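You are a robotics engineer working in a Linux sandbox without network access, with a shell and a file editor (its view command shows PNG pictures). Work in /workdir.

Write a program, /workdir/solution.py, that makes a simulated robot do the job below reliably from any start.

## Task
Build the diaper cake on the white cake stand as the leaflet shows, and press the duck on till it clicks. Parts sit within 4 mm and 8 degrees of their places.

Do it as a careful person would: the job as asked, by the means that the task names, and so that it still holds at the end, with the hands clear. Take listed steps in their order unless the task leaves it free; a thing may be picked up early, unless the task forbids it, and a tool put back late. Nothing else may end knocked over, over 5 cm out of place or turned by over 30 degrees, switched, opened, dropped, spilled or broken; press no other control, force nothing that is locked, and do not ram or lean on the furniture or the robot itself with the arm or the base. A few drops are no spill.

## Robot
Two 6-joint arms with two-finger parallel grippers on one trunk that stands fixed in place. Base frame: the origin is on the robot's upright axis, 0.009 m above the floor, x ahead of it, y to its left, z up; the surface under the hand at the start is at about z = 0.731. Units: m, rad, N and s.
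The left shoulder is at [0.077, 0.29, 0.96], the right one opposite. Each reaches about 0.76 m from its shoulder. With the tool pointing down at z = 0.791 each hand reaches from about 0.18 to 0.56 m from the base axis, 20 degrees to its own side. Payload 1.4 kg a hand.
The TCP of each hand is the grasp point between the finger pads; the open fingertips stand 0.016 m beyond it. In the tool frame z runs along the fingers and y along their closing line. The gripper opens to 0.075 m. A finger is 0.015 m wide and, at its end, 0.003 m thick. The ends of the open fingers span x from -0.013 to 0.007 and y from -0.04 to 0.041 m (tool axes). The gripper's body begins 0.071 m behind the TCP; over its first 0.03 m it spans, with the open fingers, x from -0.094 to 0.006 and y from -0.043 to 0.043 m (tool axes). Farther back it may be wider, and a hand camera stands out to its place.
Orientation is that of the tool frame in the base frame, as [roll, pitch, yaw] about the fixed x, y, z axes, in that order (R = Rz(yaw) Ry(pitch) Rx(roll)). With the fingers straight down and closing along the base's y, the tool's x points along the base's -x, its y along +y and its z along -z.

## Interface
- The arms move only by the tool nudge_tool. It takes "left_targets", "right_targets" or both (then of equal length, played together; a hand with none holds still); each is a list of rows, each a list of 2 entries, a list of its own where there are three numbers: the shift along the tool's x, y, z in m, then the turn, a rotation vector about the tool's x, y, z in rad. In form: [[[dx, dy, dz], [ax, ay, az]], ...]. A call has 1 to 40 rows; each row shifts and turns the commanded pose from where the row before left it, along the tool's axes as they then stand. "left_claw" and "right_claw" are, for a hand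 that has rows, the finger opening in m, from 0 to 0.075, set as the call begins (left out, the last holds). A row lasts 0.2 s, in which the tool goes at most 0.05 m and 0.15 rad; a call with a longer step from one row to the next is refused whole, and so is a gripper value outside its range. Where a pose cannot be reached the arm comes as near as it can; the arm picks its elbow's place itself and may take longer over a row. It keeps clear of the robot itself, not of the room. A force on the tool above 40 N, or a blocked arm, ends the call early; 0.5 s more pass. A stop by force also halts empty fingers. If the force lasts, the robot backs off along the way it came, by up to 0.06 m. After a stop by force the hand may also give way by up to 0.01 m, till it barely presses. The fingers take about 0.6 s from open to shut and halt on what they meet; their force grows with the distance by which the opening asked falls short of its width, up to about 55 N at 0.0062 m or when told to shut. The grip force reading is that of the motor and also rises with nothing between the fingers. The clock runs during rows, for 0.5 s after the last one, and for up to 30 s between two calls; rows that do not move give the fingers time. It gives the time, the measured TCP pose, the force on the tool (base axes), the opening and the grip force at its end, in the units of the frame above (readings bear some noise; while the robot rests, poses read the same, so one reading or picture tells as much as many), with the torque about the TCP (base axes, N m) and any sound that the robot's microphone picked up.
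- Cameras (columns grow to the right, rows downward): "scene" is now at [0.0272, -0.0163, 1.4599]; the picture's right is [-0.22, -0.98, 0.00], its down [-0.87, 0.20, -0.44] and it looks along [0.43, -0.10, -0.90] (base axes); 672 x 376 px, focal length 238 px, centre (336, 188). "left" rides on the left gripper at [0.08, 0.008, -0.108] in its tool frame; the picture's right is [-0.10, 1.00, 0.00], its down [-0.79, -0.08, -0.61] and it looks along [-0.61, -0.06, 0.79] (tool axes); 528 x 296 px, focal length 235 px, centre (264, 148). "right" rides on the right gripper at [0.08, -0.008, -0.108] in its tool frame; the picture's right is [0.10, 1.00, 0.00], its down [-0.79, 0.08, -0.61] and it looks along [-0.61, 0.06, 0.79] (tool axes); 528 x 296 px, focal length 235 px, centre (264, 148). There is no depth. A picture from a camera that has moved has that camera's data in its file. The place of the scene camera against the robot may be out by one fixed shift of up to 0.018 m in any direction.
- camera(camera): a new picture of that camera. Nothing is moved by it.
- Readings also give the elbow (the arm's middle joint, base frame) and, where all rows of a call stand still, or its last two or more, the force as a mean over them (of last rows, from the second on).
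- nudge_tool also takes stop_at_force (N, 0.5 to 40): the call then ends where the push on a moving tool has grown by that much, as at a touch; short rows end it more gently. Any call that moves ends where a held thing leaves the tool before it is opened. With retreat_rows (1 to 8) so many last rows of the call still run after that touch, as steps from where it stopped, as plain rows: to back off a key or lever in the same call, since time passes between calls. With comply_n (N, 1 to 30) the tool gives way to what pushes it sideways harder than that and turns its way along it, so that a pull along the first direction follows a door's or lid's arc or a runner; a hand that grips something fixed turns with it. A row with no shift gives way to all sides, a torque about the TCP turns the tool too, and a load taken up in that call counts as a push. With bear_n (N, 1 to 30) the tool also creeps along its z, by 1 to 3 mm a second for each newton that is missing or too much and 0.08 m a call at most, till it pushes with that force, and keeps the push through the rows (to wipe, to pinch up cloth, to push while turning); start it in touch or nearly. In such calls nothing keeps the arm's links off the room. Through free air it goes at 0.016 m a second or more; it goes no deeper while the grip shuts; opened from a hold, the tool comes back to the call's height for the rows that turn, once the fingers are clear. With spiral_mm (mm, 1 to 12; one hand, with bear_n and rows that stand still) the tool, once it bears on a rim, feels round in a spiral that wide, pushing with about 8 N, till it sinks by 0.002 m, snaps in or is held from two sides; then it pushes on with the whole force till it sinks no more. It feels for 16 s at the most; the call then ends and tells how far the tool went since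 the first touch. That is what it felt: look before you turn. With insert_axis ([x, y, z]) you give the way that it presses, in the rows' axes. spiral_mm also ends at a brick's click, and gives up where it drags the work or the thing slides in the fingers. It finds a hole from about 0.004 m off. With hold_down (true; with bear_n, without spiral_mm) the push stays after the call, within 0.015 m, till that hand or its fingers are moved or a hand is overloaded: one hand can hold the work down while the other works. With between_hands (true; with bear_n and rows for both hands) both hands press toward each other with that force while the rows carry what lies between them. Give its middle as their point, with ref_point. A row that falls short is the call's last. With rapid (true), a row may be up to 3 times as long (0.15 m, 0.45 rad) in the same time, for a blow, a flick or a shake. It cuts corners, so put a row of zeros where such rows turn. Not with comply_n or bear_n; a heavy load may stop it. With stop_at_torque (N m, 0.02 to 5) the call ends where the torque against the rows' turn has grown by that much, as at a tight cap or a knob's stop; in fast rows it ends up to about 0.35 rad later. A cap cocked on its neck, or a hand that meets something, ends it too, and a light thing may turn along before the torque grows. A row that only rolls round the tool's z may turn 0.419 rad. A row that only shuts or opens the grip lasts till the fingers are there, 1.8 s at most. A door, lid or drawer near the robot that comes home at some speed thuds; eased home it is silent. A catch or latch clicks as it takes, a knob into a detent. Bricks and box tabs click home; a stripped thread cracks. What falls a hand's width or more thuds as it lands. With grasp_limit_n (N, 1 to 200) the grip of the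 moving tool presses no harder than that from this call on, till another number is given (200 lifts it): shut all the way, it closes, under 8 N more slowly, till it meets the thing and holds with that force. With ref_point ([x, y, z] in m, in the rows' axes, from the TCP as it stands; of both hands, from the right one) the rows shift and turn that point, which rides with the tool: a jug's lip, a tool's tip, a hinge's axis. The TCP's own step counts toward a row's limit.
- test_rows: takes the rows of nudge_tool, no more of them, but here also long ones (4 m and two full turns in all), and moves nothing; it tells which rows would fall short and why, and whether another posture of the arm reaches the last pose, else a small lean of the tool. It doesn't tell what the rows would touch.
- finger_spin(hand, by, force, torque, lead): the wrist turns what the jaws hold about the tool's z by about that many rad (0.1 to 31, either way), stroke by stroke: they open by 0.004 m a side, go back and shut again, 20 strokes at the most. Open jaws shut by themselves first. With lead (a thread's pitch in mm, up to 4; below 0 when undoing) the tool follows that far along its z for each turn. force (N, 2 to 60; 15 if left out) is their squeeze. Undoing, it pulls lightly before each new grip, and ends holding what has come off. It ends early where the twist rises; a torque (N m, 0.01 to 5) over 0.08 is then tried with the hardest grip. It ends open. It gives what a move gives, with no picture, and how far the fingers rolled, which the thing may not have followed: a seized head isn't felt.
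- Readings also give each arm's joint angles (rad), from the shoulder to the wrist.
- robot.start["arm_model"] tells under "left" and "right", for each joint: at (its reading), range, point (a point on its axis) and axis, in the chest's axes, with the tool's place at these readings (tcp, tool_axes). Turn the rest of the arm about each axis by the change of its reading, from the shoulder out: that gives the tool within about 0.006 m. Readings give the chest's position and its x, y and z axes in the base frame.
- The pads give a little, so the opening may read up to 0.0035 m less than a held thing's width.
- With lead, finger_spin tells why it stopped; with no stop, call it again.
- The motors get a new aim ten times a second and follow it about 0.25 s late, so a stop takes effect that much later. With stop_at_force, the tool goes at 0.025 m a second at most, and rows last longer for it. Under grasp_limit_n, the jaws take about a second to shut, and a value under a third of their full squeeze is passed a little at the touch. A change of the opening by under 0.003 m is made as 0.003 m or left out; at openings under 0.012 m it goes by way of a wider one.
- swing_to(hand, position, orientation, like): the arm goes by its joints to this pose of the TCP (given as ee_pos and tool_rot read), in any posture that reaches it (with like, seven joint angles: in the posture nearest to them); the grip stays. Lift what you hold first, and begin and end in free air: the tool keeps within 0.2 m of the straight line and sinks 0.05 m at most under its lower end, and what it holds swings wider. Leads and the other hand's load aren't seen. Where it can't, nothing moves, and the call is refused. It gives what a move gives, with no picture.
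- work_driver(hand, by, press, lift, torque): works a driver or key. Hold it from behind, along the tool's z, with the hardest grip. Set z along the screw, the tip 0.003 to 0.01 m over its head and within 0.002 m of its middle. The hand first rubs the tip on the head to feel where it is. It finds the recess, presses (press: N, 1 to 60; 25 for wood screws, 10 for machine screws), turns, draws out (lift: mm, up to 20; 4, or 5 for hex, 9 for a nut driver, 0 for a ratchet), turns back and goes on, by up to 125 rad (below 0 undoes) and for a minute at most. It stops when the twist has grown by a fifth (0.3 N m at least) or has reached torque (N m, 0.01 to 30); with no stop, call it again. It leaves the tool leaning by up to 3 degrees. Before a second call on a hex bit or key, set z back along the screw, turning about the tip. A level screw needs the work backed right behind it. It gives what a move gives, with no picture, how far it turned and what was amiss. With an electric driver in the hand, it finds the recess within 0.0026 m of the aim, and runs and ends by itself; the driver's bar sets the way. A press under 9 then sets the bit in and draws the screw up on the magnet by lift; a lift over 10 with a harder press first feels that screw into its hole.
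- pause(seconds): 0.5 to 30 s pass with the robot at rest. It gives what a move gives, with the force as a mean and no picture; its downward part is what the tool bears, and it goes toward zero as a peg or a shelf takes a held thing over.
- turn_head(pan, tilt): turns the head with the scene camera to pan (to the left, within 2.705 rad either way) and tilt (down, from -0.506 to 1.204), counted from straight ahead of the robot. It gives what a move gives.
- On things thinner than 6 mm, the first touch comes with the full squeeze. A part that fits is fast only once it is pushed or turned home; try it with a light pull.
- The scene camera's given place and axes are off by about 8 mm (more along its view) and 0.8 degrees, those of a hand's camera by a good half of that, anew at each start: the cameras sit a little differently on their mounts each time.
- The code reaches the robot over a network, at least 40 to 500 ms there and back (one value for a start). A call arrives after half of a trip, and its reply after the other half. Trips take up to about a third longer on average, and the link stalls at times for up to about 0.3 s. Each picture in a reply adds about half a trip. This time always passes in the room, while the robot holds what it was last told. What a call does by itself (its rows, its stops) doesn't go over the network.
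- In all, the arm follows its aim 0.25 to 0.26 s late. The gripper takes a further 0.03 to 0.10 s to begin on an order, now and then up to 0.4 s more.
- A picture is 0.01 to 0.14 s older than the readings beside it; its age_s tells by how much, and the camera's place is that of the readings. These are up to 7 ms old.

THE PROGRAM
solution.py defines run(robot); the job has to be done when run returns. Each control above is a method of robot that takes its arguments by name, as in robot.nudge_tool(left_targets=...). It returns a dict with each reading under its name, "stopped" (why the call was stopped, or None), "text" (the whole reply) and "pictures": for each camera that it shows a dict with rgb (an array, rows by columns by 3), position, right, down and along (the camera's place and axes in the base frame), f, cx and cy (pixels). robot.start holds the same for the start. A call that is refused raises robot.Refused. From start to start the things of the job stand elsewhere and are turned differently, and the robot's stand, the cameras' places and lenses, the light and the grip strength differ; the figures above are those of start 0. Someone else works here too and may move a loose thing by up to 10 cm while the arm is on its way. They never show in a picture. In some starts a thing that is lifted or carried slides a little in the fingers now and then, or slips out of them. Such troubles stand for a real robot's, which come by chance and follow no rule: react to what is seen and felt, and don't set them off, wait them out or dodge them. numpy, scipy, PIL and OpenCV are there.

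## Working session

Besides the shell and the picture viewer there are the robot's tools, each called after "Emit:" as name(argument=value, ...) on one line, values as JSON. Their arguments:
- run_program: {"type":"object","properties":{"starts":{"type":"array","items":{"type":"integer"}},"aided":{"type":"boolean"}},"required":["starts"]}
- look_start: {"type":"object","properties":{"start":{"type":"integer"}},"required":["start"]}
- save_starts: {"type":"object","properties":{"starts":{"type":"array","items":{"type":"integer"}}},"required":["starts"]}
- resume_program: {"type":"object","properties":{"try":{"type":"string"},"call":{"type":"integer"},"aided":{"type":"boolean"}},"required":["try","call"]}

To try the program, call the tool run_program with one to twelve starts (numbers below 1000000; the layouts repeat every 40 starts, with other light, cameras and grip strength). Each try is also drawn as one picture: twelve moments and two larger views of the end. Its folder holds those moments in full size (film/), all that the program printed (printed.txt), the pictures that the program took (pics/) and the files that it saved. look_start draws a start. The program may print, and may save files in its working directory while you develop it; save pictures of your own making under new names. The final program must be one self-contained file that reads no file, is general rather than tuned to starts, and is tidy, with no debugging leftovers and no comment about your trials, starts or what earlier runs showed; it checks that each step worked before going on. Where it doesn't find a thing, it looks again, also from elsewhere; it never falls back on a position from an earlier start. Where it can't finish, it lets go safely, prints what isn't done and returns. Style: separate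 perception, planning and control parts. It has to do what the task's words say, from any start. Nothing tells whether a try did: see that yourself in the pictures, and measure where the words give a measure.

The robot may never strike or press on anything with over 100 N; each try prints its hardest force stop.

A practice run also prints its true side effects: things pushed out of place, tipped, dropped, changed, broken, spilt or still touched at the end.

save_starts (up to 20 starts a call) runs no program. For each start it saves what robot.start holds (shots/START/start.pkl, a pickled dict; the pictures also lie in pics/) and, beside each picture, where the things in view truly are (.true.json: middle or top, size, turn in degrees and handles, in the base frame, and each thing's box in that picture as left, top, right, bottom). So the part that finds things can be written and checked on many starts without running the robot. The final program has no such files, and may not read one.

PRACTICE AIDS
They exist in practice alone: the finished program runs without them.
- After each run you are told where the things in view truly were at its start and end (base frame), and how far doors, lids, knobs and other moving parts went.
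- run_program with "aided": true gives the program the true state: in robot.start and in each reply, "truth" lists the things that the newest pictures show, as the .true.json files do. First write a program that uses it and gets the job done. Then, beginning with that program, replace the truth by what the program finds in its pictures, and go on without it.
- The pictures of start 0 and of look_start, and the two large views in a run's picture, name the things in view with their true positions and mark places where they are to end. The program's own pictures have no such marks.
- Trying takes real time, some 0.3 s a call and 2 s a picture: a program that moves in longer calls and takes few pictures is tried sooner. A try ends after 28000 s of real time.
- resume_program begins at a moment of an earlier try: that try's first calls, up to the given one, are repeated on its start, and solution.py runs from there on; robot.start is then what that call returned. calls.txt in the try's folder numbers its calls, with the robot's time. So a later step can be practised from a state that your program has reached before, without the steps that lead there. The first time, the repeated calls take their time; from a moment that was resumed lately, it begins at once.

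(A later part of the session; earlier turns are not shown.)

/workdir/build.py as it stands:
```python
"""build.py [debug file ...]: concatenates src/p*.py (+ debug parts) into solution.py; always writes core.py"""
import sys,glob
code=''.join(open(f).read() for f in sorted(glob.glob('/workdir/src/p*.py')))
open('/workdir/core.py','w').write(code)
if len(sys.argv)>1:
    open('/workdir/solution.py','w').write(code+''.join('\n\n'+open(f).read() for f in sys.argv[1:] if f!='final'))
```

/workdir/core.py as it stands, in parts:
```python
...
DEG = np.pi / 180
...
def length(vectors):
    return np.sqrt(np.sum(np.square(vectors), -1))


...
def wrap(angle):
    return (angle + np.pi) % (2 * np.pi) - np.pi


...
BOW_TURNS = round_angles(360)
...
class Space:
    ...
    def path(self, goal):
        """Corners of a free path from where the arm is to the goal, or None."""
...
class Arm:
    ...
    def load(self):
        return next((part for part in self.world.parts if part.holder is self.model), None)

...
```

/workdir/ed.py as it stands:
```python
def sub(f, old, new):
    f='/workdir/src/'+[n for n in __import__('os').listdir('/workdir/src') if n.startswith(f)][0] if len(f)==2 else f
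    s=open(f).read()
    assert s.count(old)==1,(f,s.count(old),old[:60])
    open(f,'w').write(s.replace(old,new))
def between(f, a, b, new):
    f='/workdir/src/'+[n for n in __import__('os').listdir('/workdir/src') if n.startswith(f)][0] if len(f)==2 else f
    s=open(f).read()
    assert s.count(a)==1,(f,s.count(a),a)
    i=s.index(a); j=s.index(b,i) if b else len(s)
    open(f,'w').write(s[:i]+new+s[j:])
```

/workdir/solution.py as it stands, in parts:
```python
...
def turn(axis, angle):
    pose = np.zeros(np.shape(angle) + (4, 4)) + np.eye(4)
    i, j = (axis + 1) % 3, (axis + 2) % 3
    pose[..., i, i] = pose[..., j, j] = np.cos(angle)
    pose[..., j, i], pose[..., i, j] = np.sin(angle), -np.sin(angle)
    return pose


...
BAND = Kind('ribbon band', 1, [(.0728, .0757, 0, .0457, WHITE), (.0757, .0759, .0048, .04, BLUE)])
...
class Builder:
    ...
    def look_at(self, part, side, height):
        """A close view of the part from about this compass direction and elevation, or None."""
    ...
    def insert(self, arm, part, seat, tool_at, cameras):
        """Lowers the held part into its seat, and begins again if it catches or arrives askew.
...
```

```bash
cd /workdir && ls && cat t_by.py && cat e15.py && grep -n "def find_bow" -A60 src/p5*.py
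```

```text
aim.py
bow.pkl
bow2.pkl
bowdata.py
bowdata2.py
build.py
bw.pkl
core.py
dbg.py
det4.pkl
det7.pkl
duckdata.py
e1.py
e10.py
e11.py
e12.py
e13.py
e14.py
e15.py
e2.py
e3.py
e4.py
e5.py
e6.py
e7.py
e8.py
e9.py
ed.py
final_v1.py
final_v2.py
lg.py
lib1.py
mock.py
mont.py
mounts.pkl
old
ov.py
pc.py
pics
replay.py
runs
score.py
shots
solution.py
src
src_v1
src_v2
src_v3
src_v4
src_v5
src_v6
src_v7
start0
t_14.py
t_97.py
t_97b.py
t_b62.py
t_body.py
t_body2.py
t_body3.py
t_bow.py
t_bow0.py
t_bow2.py
t_bow3.py
t_bow4.py
t_bow5.py
t_bow6.py
t_bw.py
t_by.py
t_c42.py
t_cal.py
t_col.py
t_col2.py
t_det.py
t_det2.py
t_det3.py
t_det4.py
t_det5.py
t_det6.py
t_det7.py
t_dg.py
t_dim.py
t_dist.py
t_duck.py
t_duck2.py
t_dv.py
t_dy.py
t_el.py
t_est.py
t_ev.py
t_ev2.py
t_ex.py
t_far.py
t_far2.py
t_fl.py
t_fl2.py
t_fork.py
t_forkr.py
t_fr.py
t_fr2.py
t_gap.py
t_gap2.py
t_h.py
t_hist.py
t_j.py
t_jam.py
t_k.py
t_lag.py
t_last.py
t_ld.py
t_ly.py
t_ly2.py
t_m46.py
t_m56.py
t_mv.py
t_oor.py
t_oor2.py
t_p.py
t_pb.py
t_ph.py
t_plan.py
t_pr.py
t_pth.py
t_push.py
t_r2.py
t_r30.py
t_res.py
t_ring.py
t_ring2.py
t_rk.py
t_sc.py
t_seat.py
t_sl.py
t_slot.py
t_sp.py
t_st.py
t_stuck.py
t_take.py
t_take2.py
tab2.py
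tools.py
tr.sh
tt.py
v
vis1.py
x1.py
zd.py
zz.py
from tools import *
import glob,os
E=[]
for d in sorted(glob.glob('runs/053*')+glob.glob('runs/052*')+glob.glob('runs/051*')+glob.glob('runs/049*')):
    log,looks=pickle.load(open(d+'/log.pkl','rb'))
    bows=[int(l.split()[0]) for l in open(d+'/trace.txt') if ' BOW ' in l and 'ribbon' in l]
    if not bows: continue
    l=[l for l in looks if l[0]>bows[-1] and l[1]=='scene']
    if not l: continue
    def gauge(l):
        A=[];B=[]
        for n,p in l[4]:
            c=np.array([t['centre'][:2] for t in l[5] if t['name']==n]).reshape(-1,2)
            if len(c) and p[2,2]>.99 and ('roll' in n or 'stand' in n) and length(c-p[:2,3]).min()<.025: A.append(p[:2,3]@[1,1j]);B.append(c[length(c-p[:2,3]).argmin()]@[1,1j])
        A,B=np.array(A),np.array(B);return np.angle(np.vdot(A-A.mean(),B-B.mean()))/DEG
    g=gauge(l[0]);P=[p for n,p in l[0][4] if n=='ribbon band']
    if not P or P[0][2,3]<.01: continue
    est=heading(P[0][:3,0])/DEG+g
    tr=[t['yaw'] for x in looks if x[0]>=bows[-1] for t in x[5] if t['name']=='ribbon band']
    nv=sum(1 for x in looks if bows[-1]-14<x[0]<=bows[-1])
    E.append(wrap((est-tr[0])*DEG)/DEG)
    print(d[5:],bows[-1],f'gauge {g:.1f} est {est:.1f} err {E[-1]:.1f}',[y for y,_ in itertools.groupby(tr)])
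print(np.mean(E),np.std(E))
_choose = Builder.choose_seats
def choose(b):
    _choose(b); b.seats = {BAND: b.seats[BAND]}
Builder.choose_seats = choose
def views(b):
    w = b.world; ring = w.of(BAND)[0]; out = []
    near = heading(-ring.middle); bow = heading(ring.pose[:3, X]) + BOW
    for aside, h in ((10, 45), (70, 45), (-15, 45), (-70, 45), (30, 45), (0, 25), (0, 70), (45, 70), (0, 85)):
        view = b.look_at(ring, bow + np.copysign(1, wrap(near - bow)) * aside * DEG, h * DEG)
        if view:
            eye = carry(inverse(ring.pose @ turn(Z, BOW)), view.eye[None])[0]
            out.append((aside, h, len(REC.log), eye, heading(ring.pose[:3, X]), bow_evidence(view, (ring.kind, ring.pose), w.shapes())))
    b.park(); w.look('scene')
    pickle.dump(out, open('bow.pkl', 'wb'))
Builder.press_duck = views
88:    def find_bow(self, ring):
89-        """Looks down on a ring from several sides until its bow stands out. A bow that is not
90-        seen at all is taken to be on the far side."""
91-        world, evidence = self.world, np.zeros(len(BOW_TURNS))
92-        bows = heading(ring.pose[:3, X]) + BOW + BOW_TURNS
93-        near = heading(-ring.middle)
94-        belief = -(wrap(BOW_TURNS) / (1.5 * DEG)).clip(-7, 7) ** 2 if ring.oriented else -3 * np.cos(bows - near)
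95-        for blind, aside in np.array([(60, 10), (-60, 70), (0, -15), (130, -70), (-130, 30), (180, 90)]) * DEG:
96-            side, bow = near + blind, bows[(evidence + belief).argmax()]
97-            if ring.oriented or evidence.max() > 12:
98-                side = bow + np.copysign(1, wrap(near - bow)) * aside
99-            view = self.look_at(ring, side, 45 * DEG)
100-            if view:
101-                evidence += bow_evidence(view, (ring.kind, ring.pose), world.shapes())
102-            rivals = abs(wrap(BOW_TURNS - BOW_TURNS[evidence.argmax()])) > 4.5 * DEG
103-            if evidence.max() > max(60, evidence[rivals].max() + 20):
104-                break
105-        best = (np.maximum(evidence, 0) + belief).argmax()
106-        ring.anchor = ring.anchor @ turn(Z, BOW_TURNS[best])
107-        ring.oriented |= evidence[best] > 25
108-
109-    def confirm(self, camera, part):
110-        """Looks, and makes sure that this part and all others in sight are still where they were.
111-        A loose part that fits the view only in part is looked for anew, once."""
112-        view = self.world.look(camera, part)
113-        gone = self.world.gone(view)
114-        edges, share = view.support[part]
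115-        if camera != 'scene' and edges > 40 and share < (.3 if part.seat or part in self.doubted else .72):
116-            gone.append(part)
117-            self.doubted.append(part)
118-        self.world.refuted += [each.pose for each in gone]
119-        for each in gone:
120-            each.lose()
121-        if gone:
122-            raise Failed(f'the {gone[0].kind.name} is no longer where it was')
123-        return view
124-
125-    def choose_seats(self):
126-        world, stand = self.world, self.world.stand
127-        for kind in (BAND, DUCK):
128-            if not world.of(kind):
129-                raise Failed(f'the {kind.name} is not to be seen')
130-        self.inspect(world.of(BAND)[0])
131-        stand.anchor = shift(*stand.anchor[:3, 3])
132-        self.seats = cake_seats(stand, choose_phase(world))
133-
134-    # ---- Moving one part ----
135-
136-    def pick(self, arm, part, grasp):
137-        """Grips and lifts the part. Tells whether it is seen to be firmly held."""
138-        world, grip, opening = self.world, GRIPS[part.kind], opening_for(part)
139-        self.other(arm).park()
140-        ready = arm.model.solve(pre_grasp(part.pose @ grasp))
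141-        if not arm.travel(ready, claw=opening if part.seat else WIDE_OPEN, rest=1):
142-            arm.model.setbacks.append(arm.model.solve(part.pose @ grasp))
143-            raise Failed(f'there is no way to the {part.kind.name}')
144-        part.loosen(part.doubt / 10)
145-        for camera in ('scene', arm.side):
146-            self.confirm(camera, part)
147-        tool = arm.model.nearest(part.pose @ grasp, (0, 0, .007))
148-        arm.glide(shift(z=.028) @ tool, claw=opening)
```

```bash
cd /workdir && cat > t_bw2.py <<'E'
from tools import *
import glob,os
true={2025:138,2028:48,2001:154,2016:129,2034:134,1051:142,2010:146,2013:47}
R={}
for s,ty in true.items():
    d=glob.glob(f'runs/054_start{s}')[0]
    if not os.path.exists(d+'/bow.pkl'): print(s,'none');continue
    log,looks=pickle.load(open(d+'/log.pkl','rb'))
    out=pickle.load(open(d+'/bow.pkl','rb'))
    l=[l for l in looks if l[1]=='scene'][-1]
    A=[];B=[]
    for n,p in l[4]:
        c=np.array([t['centre'][:2] for t in l[5] if t['name']==n]).reshape(-1,2)
        if len(c) and p[2,2]>.99 and ('roll' in n or 'stand' in n) and length(c-p[:2,3]).min()<.025: A.append(p[:2,3]@[1,1j]);B.append(c[length(c-p[:2,3]).argmin()]@[1,1j])
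    A,B=np.array(A),np.array(B);g=np.angle(np.vdot(A-A.mean(),B-B.mean()))/DEG
    print(s,'gauge %.1f'%g,[t['yaw'] for t in l[5] if t['name']=='ribbon band'])
    for aside,h,call,eye,hd,ev in out:
        k=ev.argmax(); 
        w=np.exp((ev-ev.max())/6); w[abs(wrap(BOW_TURNS-BOW_TURNS[k]))>6*DEG]=0
        sub=BOW_TURNS[k]+(w*wrap(BOW_TURNS-BOW_TURNS[k])).sum()/w.sum()
        e=wrap(hd+BOW_TURNS[k]+(g-ty)*DEG)/DEG; e2=wrap(hd+sub+(g-ty)*DEG)/DEG
        print('   ',aside,h,np.round(eye,3),'ev %.0f err %.1f sub %.1f'%(ev.max(),e,e2))
        R.setdefault((aside,h),[]).append(e2)
for k,v in R.items(): print(k,np.round(v,1))
E
python t_bw2.py
```

```text
2025 gauge 0.3 [138.0]
    10 45 [0.15 0.18 0.19] ev 90 err 1.2 sub 1.7
    70 45 [0.08 0.23 0.19] ev 59 err 0.2 sub -0.5
    -15 45 [0.16 0.19 0.15] ev 99 err 2.2 sub 2.4
    -70 45 [0.15 0.17 0.14] ev 122 err 1.2 sub 1.5
    30 45 [0.14 0.19 0.19] ev 74 err 1.2 sub 1.5
    0 25 [0.16 0.2  0.15] ev 87 err 2.2 sub 2.8
    0 70 [0.15 0.17 0.2 ] ev 85 err 1.2 sub 1.4
    45 70 [0.08 0.18 0.23] ev 112 err -0.8 sub -0.5
    0 85 [0.15 0.17 0.19] ev 92 err 1.2 sub 1.9
2028 gauge -0.7 [48.0]
    10 45 [ 0.17 -0.16  0.18] ev 104 err -1.4 sub -0.9
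    70 45 [ 0.11 -0.22  0.19] ev 91 err -0.4 sub -0.1
    -15 45 [ 0.19 -0.17  0.15] ev 111 err -0.4 sub -0.7
    -70 45 [-0.14  0.21  0.15] ev 0 err -0.4 sub -0.4
    30 45 [ 0.16 -0.17  0.19] ev 99 err -1.4 sub -1.4
    0 25 [ 0.19 -0.17  0.14] ev 98 err -0.4 sub -0.8
    0 70 [ 0.11 -0.16  0.24] ev 112 err 0.6 sub 0.3
    45 70 [ 0.07 -0.11  0.21] ev 0 err -0.4 sub -0.4
    0 85 [ 0.08 -0.11  0.27] ev 0 err -0.4 sub -0.4
2001 gauge 0.4 [154.0]
    10 45 [0.19 0.14 0.19] ev 77 err 2.1 sub 1.7
    70 45 [0.09 0.23 0.19] ev 13 err 2.1 sub 1.8
    -15 45 [0.19 0.13 0.19] ev 85 err 1.1 sub 0.8
    -70 45 [-0.23 -0.07  0.15] ev 0 err 1.1 sub 1.1
    30 45 [0.19 0.15 0.19] ev 81 err 1.1 sub 1.1
    0 25 [0.25 0.1  0.15] ev 86 err 1.1 sub 0.6
    0 70 [0.19 0.14 0.19] ev 83 err 1.1 sub 1.3
    45 70 [0.1  0.09 0.22] ev 0 err 1.1 sub 1.1
    0 85 [0.14 0.05 0.27] ev 93 err 0.1 sub 0.6
2016 gauge -0.9 [129.0]
    10 45 [0.23 0.08 0.19] ev 22 err -2.9 sub -2.7
    70 45 [0.08 0.18 0.23] ev 123 err 0.1 sub 0.0
    -15 45 [0.22 0.07 0.19] ev 36 err -1.9 sub -1.5
    -70 45 [ 0.02 -0.15  0.27] ev 13 err 2.1 sub 1.7
    30 45 [0.2  0.14 0.19] ev 56 err 1.1 sub 0.9
    0 25 [0.22 0.08 0.19] ev 70 err 0.1 sub -0.3
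    0 70 [0.19 0.06 0.23] ev 0 err 146.1 sub 146.7
    45 70 [0.09 0.1  0.22] ev 0 err -0.9 sub -0.9
    0 85 [ 0.11 -0.01  0.34] ev 57 err 0.1 sub -0.2
2034 gauge 0.9 [134.0]
    10 45 [0.1  0.01 0.29] ev 57 err -0.1 sub -0.5
    70 45 [0.05 0.2  0.23] ev 63 err -1.1 sub -1.0
    -15 45 [ 0.1  -0.02  0.29] ev 111 err -1.1 sub -0.8
    -70 45 [-0.02 -0.17  0.3 ] ev 0 err 12.9 sub 13.0
    30 45 [0.11 0.16 0.24] ev 96 err -0.1 sub -0.2
    0 25 [0.1  0.   0.28] ev 57 err -0.1 sub -0.3
    0 70 [0.1  0.   0.28] ev 61 err -1.1 sub -0.7
    45 70 [0.08 0.08 0.33] ev 34 err -0.1 sub 0.1
    0 85 [0.1  0.   0.29] ev 51 err -0.1 sub -0.3
1051 gauge -0.2 [142.0]
    10 45 [0.2  0.23 0.17] ev 69 err 1.7 sub 1.7
    70 45 [0.1  0.22 0.19] ev 90 err -0.3 sub 0.2
    -15 45 [0.2  0.22 0.17] ev 72 err 1.7 sub 1.1
    -70 45 [-0.22 -0.12  0.15] ev 0 err 0.7 sub 0.7
    30 45 [0.16 0.18 0.19] ev 87 err 0.7 sub 1.1
    0 25 [0.21 0.22 0.17] ev 67 err 1.7 sub 1.4
    0 70 [0.16 0.17 0.19] ev 186 err 0.7 sub 0.6
    45 70 [0.06 0.07 0.23] ev 0 err 0.7 sub 0.7
    0 85 [0.16 0.16 0.19] ev 184 err -0.3 sub -0.0
2010 gauge 0.1 [146.0]
    10 45 [0.02 0.21 0.19] ev 64 err 0.8 sub 0.4
    70 45 [0.05 0.23 0.19] ev 72 err -1.2 sub -0.9
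    -15 45 [0.01 0.2  0.19] ev 79 err 0.8 sub 0.5
    -70 45 [-0.19 -0.09  0.19] ev 0 err -0.2 sub -0.2
    30 45 [0.21 0.23 0.17] ev 53 err 1.8 sub 1.2
    0 25 [0.02 0.21 0.2 ] ev 82 err -0.2 sub 0.3
    0 70 [0.02 0.21 0.19] ev 105 err 0.8 sub 0.6
    45 70 [0.06 0.19 0.23] ev 171 err -0.2 sub 0.0
    0 85 [0.07 0.2  0.27] ev 102 err -0.2 sub -0.2
2013 gauge -0.2 [47.0]
    10 45 [ 0.19 -0.06  0.23] ev 19 err 0.6 sub 0.3
    70 45 [ 0.1  -0.22  0.19] ev 9 err -0.4 sub -1.5
    -15 45 [ 0.19 -0.04  0.23] ev 24 err 0.6 sub 0.3
    -70 45 [0.04 0.12 0.22] ev 93 err -0.4 sub -0.6
    30 45 [ 0.17 -0.11  0.23] ev 78 err -0.4 sub -0.1
    0 25 [ 0.2  -0.12  0.2 ] ev 59 err 0.6 sub 0.1
    0 70 [ 0.15 -0.04  0.26] ev 62 err 0.6 sub 0.2
    45 70 [ 0.1  -0.11  0.26] ev 117 err 0.6 sub 0.6
    0 85 [ 0.05 -0.    0.34] ev 54 err 0.6 sub 0.6
(10, 45) [ 1.7 -0.9  1.7 -2.7 -0.5  1.7  0.4  0.3]
(70, 45) [-0.5 -0.1  1.8  0.  -1.   0.2 -0.9 -1.5]
(-15, 45) [ 2.4 -0.7  0.8 -1.5 -0.8  1.1  0.5  0.3]
(-70, 45) [ 1.5 -0.4  1.1  1.7 13.   0.7 -0.2 -0.6]
(30, 45) [ 1.5 -1.4  1.1  0.9 -0.2  1.1  1.2 -0.1]
(0, 25) [ 2.8 -0.8  0.6 -0.3 -0.3  1.4  0.3  0.1]
(0, 70) [  1.4   0.3   1.3 146.7  -0.7   0.6   0.6   0.2]
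(45, 70) [-0.5 -0.4  1.1 -0.9  0.1  0.7  0.   0.6]
(0, 85) [ 1.9 -0.4  0.6 -0.2 -0.3 -0.  -0.2  0.6]
```

```bash
cd /workdir && cat >> t_bw2.py <<'E'
print('----')
D={}
for s,ty in true.items():
    d=glob.glob(f'runs/054_start{s}')[0]
    log,looks=pickle.load(open(d+'/log.pkl','rb'))
    out=pickle.load(open(d+'/bow.pkl','rb'))
    l=[l for l in looks if l[1]=='scene'][-1]
    A=[];B=[]
    for n,p in l[4]:
        c=np.array([t['centre'][:2] for t in l[5] if t['name']==n]).reshape(-1,2)
        if len(c) and p[2,2]>.99 and ('roll' in n or 'stand' in n) and length(c-p[:2,3]).min()<.025: A.append(p[:2,3]@[1,1j]);B.append(c[length(c-p[:2,3]).argmin()]@[1,1j])
    A,B=np.array(A),np.array(B);g=np.angle(np.vdot(A-A.mean(),B-B.mean()))/DEG
    D[s]=(g-ty,{(a,h):(hd,ev) for a,h,c,e,hd,ev in out})
for combo,need in (([(10,45),(70,45),(-15,45),(-70,45),(30,45)],60),([(10,45),(70,45),(-15,45),(-70,45),(30,45)],150),([(45,70),(70,45),(0,70),(10,45),(-70,45),(-15,45)],60),([(45,70),(70,45),(0,70),(10,45),(-70,45),(-15,45)],150),([(45,70),(70,45),(0,70),(10,45),(-70,45),(-15,45)],200),([(70,45),(0,70),(45,70),(10,45),(-70,45),(-15,45)],200),([(10,45),(70,45),(45,70),(0,70),(-70,45),(-15,45)],250)):
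    E=[];N=[]
    for s,(o,V) in D.items():
        ev=0
        for n,k in enumerate(combo):
            ev=ev+V[k][1]; hd=V[k][0]
            if ev.max()>need: break
        k=ev.argmax()
        w=np.exp((ev-ev.max())/(ev.max()/12)); w[abs(wrap(BOW_TURNS-BOW_TURNS[k]))>6*DEG]=0
        sub=BOW_TURNS[k]+(w*wrap(BOW_TURNS-BOW_TURNS[k])).sum()/w.sum()
        E.append(wrap(hd+sub+o*DEG)/DEG);N.append(n+1)
    print(combo[:3],need,np.round(E,1),'rms %.2f'%np.sqrt(np.mean(np.square(E))),N)
E
python t_bw2.py | sed -n '/----/,$p'; sed -n 1,90p src/p5*.py; grep -n "find_bow" src/*.py
```

```text
----
[(10, 45), (70, 45), (-15, 45)] 60 [ 1.7 -1.   1.7 -1.3 -0.7  1.7  0.4  0.1] rms 1.22 [1, 1, 1, 2, 2, 1, 1, 4]
[(10, 45), (70, 45), (-15, 45)] 150 [ 1.3 -0.6  1.2 -1.4 -0.8  0.9  0.1  0.1] rms 0.92 [3, 2, 3, 3, 3, 2, 3, 5]
[(45, 70), (70, 45), (0, 70)] 60 [-0.5 -0.1  1.4 -0.  -0.5  0.2 -0.1  0.6] rms 0.60 [1, 2, 3, 2, 2, 2, 1, 1]
[(45, 70), (70, 45), (0, 70)] 150 [-0.5  0.1  1.5 -1.1 -0.6  0.5 -0.1  0.4] rms 0.75 [2, 3, 4, 6, 3, 3, 1, 3]
[(45, 70), (70, 45), (0, 70)] 200 [ 0.   0.1  1.3 -1.1 -0.6  0.5 -0.2  0.4] rms 0.67 [3, 3, 6, 6, 4, 3, 2, 4]
[(70, 45), (0, 70), (45, 70)] 200 [ 0.   0.1  1.3 -1.1 -0.6  0.5 -0.1  0.4] rms 0.67 [3, 2, 6, 6, 4, 2, 3, 4]
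[(10, 45), (70, 45), (45, 70)] 250 [ 0.  -0.3  1.3 -1.1 -0.7  0.8 -0.1  0.2] rms 0.71 [3, 4, 6, 6, 6, 4, 3, 5]


# ======================================================================================
# The job
# ======================================================================================

IN_HAND = np.array([.0008, .0005, .0008, .015, .015, .015])  # how a part shifts as the fingers shut
DUCK_TWIST = 2 * DEG  # the duck also turns a little then
DUCK_HELD_SQUARELY = 0.0505  # with less of an opening, a hard grip on chest and rump can squeeze it out
PRESS_FORCES = (5, 8, 11, 14, 17, 22, 28, 35)
MOST_SETBACKS = 14
SWEEP = np.vstack([grid([.46], [-.32, 0, .32]), grid([.58, .33], [-.48, -.16, .16, .48])])  # views that cover the table


class Builder:
    def __init__(self, robot):
        self.world = World(robot)
        self.arms = {side: Arm(self.world, side) for side in SIDES}
        self.seats, self.finished, self.doubted = None, [], []

    def other(self, arm):
        return next(other for other in self.arms.values() if other is not arm)

    # ---- Getting to know the scene ----

    def measure_hands(self):
        """Finds each hand camera's mount from pictures of the fingers, shut and open."""
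        for side, arm in self.arms.items():
            arm.follow([[arm.model.joints[0], .1, 1.6, 1.3, 0, 0]], claw=0, rest=3)
            shots = [(self.world.picture(side), arm.model.gap)]
            arm.send([], claw=WIDE_OPEN, rest=4)
            arm.model.mount = fit_mount(arm.model.mount, shots + [(self.world.picture(side), arm.model.gap)])
            arm.follow([park_joints(side)])

    def calibrate(self, arm):
        """Finds the arm's errors from two looks at the table."""
        swing, sign = heading(self.world.stand.middle - arm.model.shoulder[:3, 3]), SIDES[arm.side]
        for joints in ([swing + sign * .25, .1, 1.55, 1.45, 0, 0], [swing + sign * .7, .3, 1.4, 1.45, 0, sign * 1.1]):
            arm.check(arm.follow([joints], rest=1))
            self.world.look(arm.side)
        arm.park()

    def view_from(self, arm, target, **wishes):
        """Brings the arm's camera to look at the target. Tells whether that could be done."""
        return any(arm.travel(joints, claw=WIDE_OPEN, rest=1)
                   for joints in itertools.islice(viewpoints(self.world, arm.model, target, **wishes), 4))

    def park(self):
        for arm in sorted(self.arms.values(), key=lambda arm: -arm.model.tool[Z, 3]):
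            try:
                arm.park()
            except Failed:
                self.other(arm).park()
                arm.glide(shift(z=.04) @ arm.model.tool, free=False)
                arm.park()

    def take_stock(self):
        """Clears and empties the hands, and finds everything on the table anew."""
        world = self.world
        if world.room:
            self.park()
        hunches = world.survey()
        for arm in self.arms.values():
            if arm.load:
                self.set_aside(arm, arm.load)
                arm.park()
            if not arm.model.calibrated and world.stand in world.parts:
                self.calibrate(arm)
        for kind, (x, y) in hunches + [(None, spot) for spot in SWEEP]:
            if any(kind in (None, part.kind) for part in world.missing):
                arm = self.arms['left' if y > 0 else 'right']
                self.other(arm).park()
                if self.view_from(arm, (x, y, 0), height=75 * DEG, distance=.32):
                    world.search(world.look(arm.side))
        if world.stand in world.missing:
            raise Failed('the cake stand is not to be seen')

    def look_at(self, part, side, height):
        """A close view of the part from about this compass direction and elevation, or None."""
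        eye = part.middle + circle(.15, 0, side)
        arm = min(self.arms.values(), key=lambda arm: length(eye - arm.model.shoulder[:3, 3]))
        self.other(arm).park()
        target = part.middle + circle(.4 * part.kind.radius, 0, side)
        if self.view_from(arm, target, side=side, height=height, distance=.21):
            return self.confirm(arm.side, part)
        return None

    def find_bow(self, ring):
        """Looks down on a ring from several sides until its bow stands out. A bow that is not
        seen at all is taken to be on the far side."""
src/p5_job.py:88:    def find_bow(self, ring):
src/p5_job.py:400:            self.find_bow(part)
```

```bash
cd /workdir && sed -n 148,560p src/p5*.py
```

```text
        arm.glide(shift(z=.028) @ tool, claw=opening)
        arm.settle(shift(z=.028) @ tool, .15 * (opening - grip.width))
        if arm.lower(shift(z=.028) @ tool, .028) > .007:
            raise arm.setback(f'the fingers did not get round the {part.kind.name}')
        if not part.seat:
            arm.settle(tool, .0015, upright_weight=1)
        arm.grip(0, grip.force)
        least = DUCK_HELD_SQUARELY if part.kind is DUCK and abs(grasp[X, Y]) > .9 else grip.held[0]
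        if not least < arm.model.gap < grip.held[1]:
            arm.grip(opening)
            part.loosen(part.doubt / 2)
            raise arm.setback(f'the {part.kind.name} is not squarely between the fingers')
        local, seat = inverse(arm.model.tool) @ part.pose, part.seat
        centred = arm.model.tool @ shift(y=-(local @ grasp)[Y, 3]) @ local @ turn(Z, DUCK_TWIST * (part.kind is DUCK))
        part.put(centred, all_ways(.002, .08) if part.kind is DUCK else IN_HAND, arm.model)
        if part.kind in RINGS:  # it swings round till its wall lies flat on the pads
            part.loosen(all_ways(0, .06))
        part.seat, part.lost_at, part.inspected = None, None, False
        if part.kind is DUCK:  # out of a hard grip, it would shoot off the table if it slipped
            arm.grip(0, LIGHT_GRIP)
        arm.glide(shift(z=max(.03, seat.approach[Z] if seat else 0)) @ arm.model.tool, free=False)
        edges, share = world.look(arm.side, part).support[part]
        return (edges < 30 or share > .55) and arm.miss(part.pose @ grasp)[Z] < .007

    def release_costs(self, arm, part, seat):
        """The turns about its axis that make no difference to the held part, and what setting it
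        down costs by way of release and by turn."""
        spins = turn(Z, TURNS if part.kind in ROLLS else np.zeros(1))
        grasps = spins @ inverse(part.local)
        return spins, np.min([seat.rate(Space(self.world, arm.model, brush=brush), grasps, -.002) + extra
                              for brush, extra in ((0, 0), (BRUSH, HOPELESS))], 0)

    def transfer(self, arm, part, grasp, seat):
        """Takes the part to the seat, or puts it back at once if it does not lie well in the hand."""
        origin = part.seat or Seat(part.kind, part.pose)
        firm = self.pick(arm, part, grasp)
        if origin.stand or firm and np.isfinite(self.release_costs(arm, part, seat)[1]).any():
            return self.place(arm, part, seat)
        arm.lower(arm.model.tool, (arm.model.tool - origin.pose @ grasp)[Z, 3])
        part.put(origin.pose, on_table(.004, .05))
        self.release(arm, part, origin, [arm.side])
        raise arm.setback(f'the {part.kind.name} did not lie well in the hand')

    def place(self, arm, part, seat):
        world, (spins, costs) = self.world, self.release_costs(arm, part, seat)
        if not np.isfinite(costs).any():
            raise arm.setback(f'the {part.kind.name} cannot be set down as it is held')
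        release, spin = np.unravel_index(costs.argmin(), costs.shape)
        part.lost_at, planned = seat.home if seat.stand else None, part.local
        if part.kind is BAND:  # on any way it may catch on the dowel
            part.lost_at = self.seats[BAND][0]

        def tool_at(*offset, roomier=0):
            pose = seat.pose @ RELEASES[max(release, min(release + roomier, 3))][0] @ spins[spin]
            hold = clear_hold(Space(world, arm.model), pose, planned, part.local)
            return arm.model.nearest(shift(*offset) @ pose @ inverse(hold), hold[:3, 3])

        if not arm.travel(arm.model.solve(tool_at(*seat.approach)), rest=1):
            arm.model.setbacks.append(arm.model.solve(tool_at(0, 0, 0)))
            raise Failed(f'there is no way to the place of the {part.kind.name}')
        cameras = [arm.side]
        if seat.stand:
            helper = self.other(arm)
            if part.kind is DUCK:
                wishes = dict(target=seat.pose[:3, 3] + [0, 0, .008], height=12 * DEG, distance=.2)
            else:
                wishes = dict(target=seat.pose[:3, 3] + [0, 0, min(seat.hover, .055) + .025], height=48 * DEG)
            helps = self.view_from(helper, work=[tool_at(*seat.approach), tool_at(0, 0, 0)], **wishes)
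            cameras.append(helper.side if helps else 'scene')
            world.loosen_cake(.001)
            self.confirm('scene', world.stand)
            if part.kind is DUCK and arm.model.gap > DUCK_HELD_SQUARELY:
                arm.grip(0, GRIPS[DUCK].force)
        self.watch(part, cameras)
        try:
            if seat.stand:
                arm.settle(tool_at(*seat.approach), .002, part.local[:3, 3])
            self.insert(arm, part, seat, tool_at, cameras)
        except Slipped:
            part.put(seat.pose)
        except Failed:
            if not world.clicked:
                for offset in ((0, 0, seat.hover), seat.approach):
                    arm.glide(tool_at(*offset), free=False)
                raise
        self.release(arm, part, seat, cameras)

    def watch(self, part, cameras):
        """Sees how the held part lies in the hand and where the cake is below it."""
        part.loosen(IN_HAND / 2)
        edges, shares = np.transpose([borne_out(self.world.look(camera, part).support, self.world.cake)
                                      for camera in cameras])
        if edges.sum() > 150 and edges @ shares < .35 * edges.sum():
            raise Failed('the cake is no longer where it was')

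    def insert(self, arm, part, seat, tool_at, cameras):
        """Lowers the held part into its seat, and begins again if it catches or arrives askew.
        A roll that has caught leans further outward the next time."""
        pegged, catches = part.kind in PEGGED, 0
        for attempt in range(4):
            tool_at = functools.partial(tool_at, roomier=catches * (part.kind in ROLLS))
            arm.glide(tool_at(0, 0, seat.hover), .012, rest=1)
            if seat.stand:
                self.watch(part, cameras)
            arm.settle(tool_at(0, 0, seat.hover), seat.precision, part.local[:3, 3])
            short = arm.lower(tool_at(0, 0, seat.hover), seat.hover)
            if not seat.stand:
                return
            if short > .003 and pegged and not self.world.clicked:
                sunk = arm.feel_round(min(short - .002, .0035))
                height = part.pose[Z, 3] - seat.pose[Z, 3] + .004
                short = arm.lower(tool_at(0, 0, height), height) if sunk else short
            self.world.loosen_cake(.001 if short < .004 else .003, .0005)
            high = .006 + .002 * attempt if part.kind in ROLLS else .004
            catches += short > .004
            if short < high or self.world.clicked:
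                self.watch(part, cameras)
                off = arm.miss(tool_at(0, 0, 0), part.local[:3, 3])
                centred = pegged or length(off[:2]) < seat.precision + .001 * (1 + attempt)
                if off[Z] < high and centred or self.world.clicked:
                    return
        raise arm.setback(f'the {part.kind.name} does not go down into its place')

    def release(self, arm, part, seat, cameras):
        """Opens the fingers as far as there is room, draws back and sees how the part has come to rest."""
        world, grip = self.world, GRIPS[part.kind]
        space = Space(world, arm.model, without=[part])
        way_up = arm.model.solve(shift(z=np.array([0, .015, .03])) @ arm.model.tool)
        spare = np.arange(.003, .0121, .001)
        room = np.array([space.clearance(way_up, grip.width + 2 * each).min() for each in spare])
        level = turn(Z, heading((part.pose @ inverse(seat.pose))[:3, X])) @ seat.pose
        part.seat = seat.home if seat.stand else None
        level[:3, 3] = np.r_[(seat if part.seat and part.kind in PEGGED else part).pose[:2, 3], seat.pose[Z, 3]]
        part.put(level)
        part.loosen(part.doubt / 5 + on_table(.001))
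        part.placings += bool(seat.stand)
        arm.grip(grip.width + 2 * spare[np.argmax(np.minimum(spare, 2 * room + .002))])
        arm.glide(shift(z=.025) @ arm.model.tool, .004)
        arm.glide(pre_grasp(shift(z=-.025) @ arm.model.tool), rest=1)
        world.loosen_cake(.0005, .0005)
        edges, shares = np.transpose([world.look(camera, part).support[part] for camera in cameras])
        if edges.sum() > 30 and (shares * (edges >= 10)).max() < .35:
            part.lose()
            raise Failed(f'the {part.kind.name} has not stayed as it was let go')

    def set_aside(self, arm, part):
        """Sets a held part down on a free spot of the table."""
        space, spots = Space(self.world, arm.model), Transfers(self.world, part).free_spots()
        if not spots:
            raise Failed(f'there is no room for the {part.kind.name} on the table')
        rests = turn(Z, TURNS) @ resting(part)
        grasps = rests @ inverse(part.local)
        costs = np.array([Seat(part.kind, shift(*spot)).rate(space, grasps, -.002)[0] for spot in spots])
        spot, way = np.unravel_index(costs.argmin(), costs.shape)
        self.place(arm, part, Seat(part.kind, shift(*spots[spot]) @ rests[way]))

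    def draw_nearer(self, part):
        """Draws a part that is too far to grasp toward the robot. Tells whether there was a way."""
        cost, side, opening, stages, stroke = plan_draw(self.world, part)
        arm = self.arms[side]
        self.other(arm).park()
        if not np.isfinite(cost) or not arm.travel(arm.model.solve(part.pose @ stages[0]), claw=opening, rest=1):
            return False
        self.confirm(side, part)
        ready, tool = part.pose @ stages[[0, -1]]
        arm.settle(ready, .002)
        if opening:
            arm.nip_and_draw(tool, stroke, opening)
        else:
            arm.rake(shift(z=0 if part.kind in RINGS else -.018) @ tool, stroke)
        part.put(shift(*stroke * (1 if opening else .5)) @ part.pose)
        arm.park()
        part.lose()
        self.take_stock()
        return True

    def move(self, parts, seats):
        """Makes the first move of the best way of bringing one of the parts to one of the seats.
        Tells whether there was a way."""
        for part in parts:
            if part.kind in ROLLS and part.pose[Z, Z] < .5:
                choose_top(self.world, part)
        for directly, brush in ((len(parts) > 1, 0), (False, 0), (False, BRUSH)):
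            plans = [(*Transfers(self.world, part, brush=brush).plan(seats, directly), part) for part in parts]
            cost, side, grasp, target, part = min(plans, key=lambda plan: plan[0])
            if np.isfinite(cost):
                self.transfer(self.arms[side], part, grasp, target)
                return True
        return False

    # ---- The leaflet's steps ----

    def turn_round(self, ring):
        """Brings a ring whose bow is hidden nearer, and turns it. Tells whether there was a way."""
        spots = sorted(Transfers(self.world, ring).free_spots(), key=lambda spot: length(spot - [.33, 0]))
        turns = turn(Z, heading(ring.pose[:3, X]) + np.array([90, 135, -135, -90]) * DEG)
        seats = [Seat(ring.kind, shift(*spot) @ each) for spot in spots[:3] for each in turns]
        return bool(seats) and self.move([ring], seats)

    def make_room(self, pose, others):
        """Takes the nearest roll among these parts away from the pose. Tells whether there was a way."""
        for part in sorted(others, key=lambda part: length(part.middle - pose[:3, 3])):
            if part.kind in ROLLS and ROLL_RADIUS < length((part.pose - pose)[:2, 3]) < .2:
                spots = [spot for spot in Transfers(self.world, part).free_spots() if length(spot - pose[:2, 3]) > .2]
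                if spots and self.move([part], [Seat(part.kind, shift(*spot)) for spot in spots]):
                    return True
        return False

    def correct(self, seated):
        """Sets a part anew that does not sit well, if need be after taking its neighbours out.
        Tells whether anything was moved."""
        crowded = len(seated) > 3 and len(seated) == seated[0].kind.count  # then a new grasp disturbs the others
        astray = [part for part in seated if part.seat.misfit(part) > min(.5 + .12 * part.placings + .06 * crowded, 1)]
        return (any(self.move([part], [part.seat]) for part in astray)
                or any(self.make_room(part.pose, seated) for part in astray if part.seat.misfit(part) > .8))

    def advance(self, loose, seated, seats):
        """Makes one move toward filling the next free seat. Tells whether there was a way."""
        order = ring_order(self.world, seats)[1] if len(seats) > 1 else [0]
        if any(self.move(loose, [seats[i]]) for i in order):
            return True
        if seats[order[0]].hemmed_in(self.world):
            return self.make_room(seats[order[0]].pose, seated)
        bystanders = [part for part in self.world.parts if not part.seat]
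        return any(map(self.draw_nearer, loose)) or any(self.make_room(part.pose, bystanders) for part in loose)

    def fill(self, kind, seats):
        """Fills the seats of one step."""
        world = self.world
        for count in range(4 * len(seats) + 10):
            if len(world.of(kind)) < kind.count and all(part.seat for part in world.of(kind)):
                self.take_stock()
            seated = [part for part in world.of(kind) if part.seat]
            loose = [part for part in world.of(kind) if not part.seat]
            for part in seated + loose:
                if not part.inspected:
                    self.inspect(part)
            if world.clicked:
                return
            if count < 2 and any(not part.oriented and self.turn_round(part) for part in loose) or self.correct(seated):
                continue
            if len(seated) == len(seats):
                return
            if not loose:
                raise Failed(f'a {kind.name} is not to be seen')
            if not self.advance(loose, seated, seats):
                raise Failed(f'no hand can bring the {kind.name} to its place')
        raise Failed(f'the {kind.name} does not stay in its place')

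    def inspect(self, part):
        """Finds out which way a part faces, where that matters, and looks over a full ring of rolls."""
        if part.kind in RINGS:
            self.find_bow(part)
        if part.kind is BAND and part.seat:
            self.follow_band(part)
        if part.kind in ROLLS and sum(bool(each.seat) for each in self.world.of(part.kind)) == part.kind.count:
            self.world.loosen_cake(.0005, .0012)
            self.look_at(part, heading(part.middle - self.world.stand.middle), 72 * DEG)
        if part.kind is DUCK and part.seat:
            part.loosen(on_table(0, .12))
            for height, aside in ((50, 0), (70, 180)):
                self.look_at(part, heading(part.pose[:3, X]) + aside * DEG, height * DEG)
        part.inspected = True

    def follow_band(self, band):
        """The stand is round, so the band's bow sets the cake's front: the plan is turned to it."""
        stand, off = self.world.stand, heading((inverse(band.seat.pose) @ band.pose)[:3, X])
        if abs(off) < ALLOWED_TURN / 2:
            stand.anchor = stand.anchor @ turn(Z, off)

    def press_duck(self):
        """Lays the shut fingers across the duck's back and presses until it clicks."""
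        world, duck = self.world, self.world.of(DUCK)[0]
        cost, side, press = plan_press(world, duck.pose)
        arm, helper = self.arms[side], self.other(self.arms[side])
        above = shift(z=.035) @ duck.pose @ press
        helper.park()
        if not np.isfinite(cost) or not arm.travel(arm.model.solve(above), rest=1):
            raise Failed('there is no way to press on the duck')
        arm.grip(0)
        helps = self.view_from(helper, duck.pose[:3, 3], height=25 * DEG, work=[above, duck.pose @ press])
        cameras = [side, helper.side if helps else 'scene']
        for camera in cameras:
            self.confirm(camera, duck)
        above = shift(z=.024) @ duck.pose @ press
        arm.glide(above)
        arm.settle(above, .001, BLADE)
        if arm.lower(above, .027) < .012:
            arm.push_down(BLADE, PRESS_FORCES)
        arm.glide(shift(z=.035) @ arm.model.tool, free=False, rest=1)
        world.loosen_cake(.002)
        duck.loosen([0, 0, .003, 0, 0, .05])
        if not world.clicked:
            for camera in cameras:
                self.confirm(camera, duck)
            duck.inspected = False
            raise arm.setback('the duck has not clicked')

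    def work(self):
        """Goes on from wherever the job stands."""
        if not self.world.clicked:
            self.take_stock()
            if not self.seats:
                self.choose_seats()
            for kind, seats in self.seats.items():
                if kind not in self.finished or kind is DUCK:
                    self.fill(kind, seats)
                    self.finished.append(kind)
        if not self.world.clicked:
            self.press_duck()
        self.park()

    def let_go(self):
        """Sets down what the hands hold, if need be on whatever is below, and clears them."""
        for arm in self.arms.values():
            self.persist(lambda: arm.load and self.set_aside(arm, arm.load), 3)
            if arm.load:
                arm.lower(arm.model.tool, arm.load.pose[Z, 3])
                arm.load.lose()
                arm.grip(WIDE_OPEN)
        self.park()

    def undone(self):
        """What the cake still lacks."""
        for kind in (BAND, DIAPER, TIER, TERRY, DUCK):
            placed = sum(part.oriented and part.seat.misfit(part) <= 1 for part in self.world.of(kind) if part.seat)
            if placed < kind.count:
                yield f'{kind.name}: {kind.count - placed} of {kind.count} not in place'
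        if not self.world.clicked:
            yield 'the duck has not clicked'

    def persist(self, action, tries):
        """Tries the action again after each setback. Tells whether it came to its end."""
        for _ in range(tries):
            try:
                action()
                return True
            except Exception as failure:  # a refused call, too: whatever it was, the scene is looked at anew
                print('Setback:', failure)
        return False

    def build(self):
        if not (self.persist(self.measure_hands, 2) and self.persist(self.work, MOST_SETBACKS)):
            self.persist(self.let_go, 3)
        undone = list(self.undone())
        print('Not done: ' + '; '.join(undone) if undone else 'The cake is built and the duck has clicked.')


def run(robot):
    Builder(robot).build()
```

```bash
cd /workdir && python - <<'E'
import sys; sys.path.insert(0,'/workdir')
from ed import *
sub('p5','''        for blind, aside in np.array([(60, 10), (-60, 70), (0, -15), (130, -70), (-130, 30), (180, 90)]) * DEG:
''','''        sets_front = ring.kind is BAND and bool(ring.seat)  # then its turn has to be known more closely
        for blind, aside, height in np.array(STEEP_BOW_VIEWS * sets_front + BOW_VIEWS) * DEG:
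''')
sub('p5','''            view = self.look_at(ring, side, 45 * DEG)
''','''            view = self.look_at(ring, side, height)
''')
sub('p5','''            if evidence.max() > max(60, evidence[rivals].max() + 20):
                break
        best = (np.maximum(evidence, 0) + belief).argmax()
        ring.anchor = ring.anchor @ turn(Z, BOW_TURNS[best])
''','''            if evidence.max() > max(180 if sets_front else 60, evidence[rivals].max() + 20):
                break
        odds = np.maximum(evidence, 0) + belief
        best = odds.argmax()
        beside = wrap(BOW_TURNS - BOW_TURNS[best])
        weights = np.exp((odds - odds[best]) / max(odds[best] / 12, 1)) * (abs(beside) < 6 * DEG)
        ring.anchor = ring.anchor @ turn(Z, BOW_TURNS[best] + np.average(beside, weights=weights))
''')
sub('p5','''MOST_SETBACKS = 14
''','''MOST_SETBACKS = 14
# Views of a ring, in degrees: aside from the robot while its bow is unknown, else aside from the bow, and elevation.
BOW_VIEWS = [(60, 10, 45), (-60, 70, 45), (0, -15, 45), (130, -70, 45), (-130, 30, 45), (180, 90, 45)]
STEEP_BOW_VIEWS = [(0, 45, 70), (90, 70, 55), (-90, 0, 70)]
''')
E
python build.py final && awk 'length($0)>120' solution.py; wc -l solution.py; python -c "import solution"; cp solution.py final_v3.py; rm -rf src_v8; cp -r src src_v8; grep -n "#" solution.py | grep -iE "start|run |try|trial|debug" 
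```

```text
2502 solution.py
19:# Models: geometry, the arms and the parts
```

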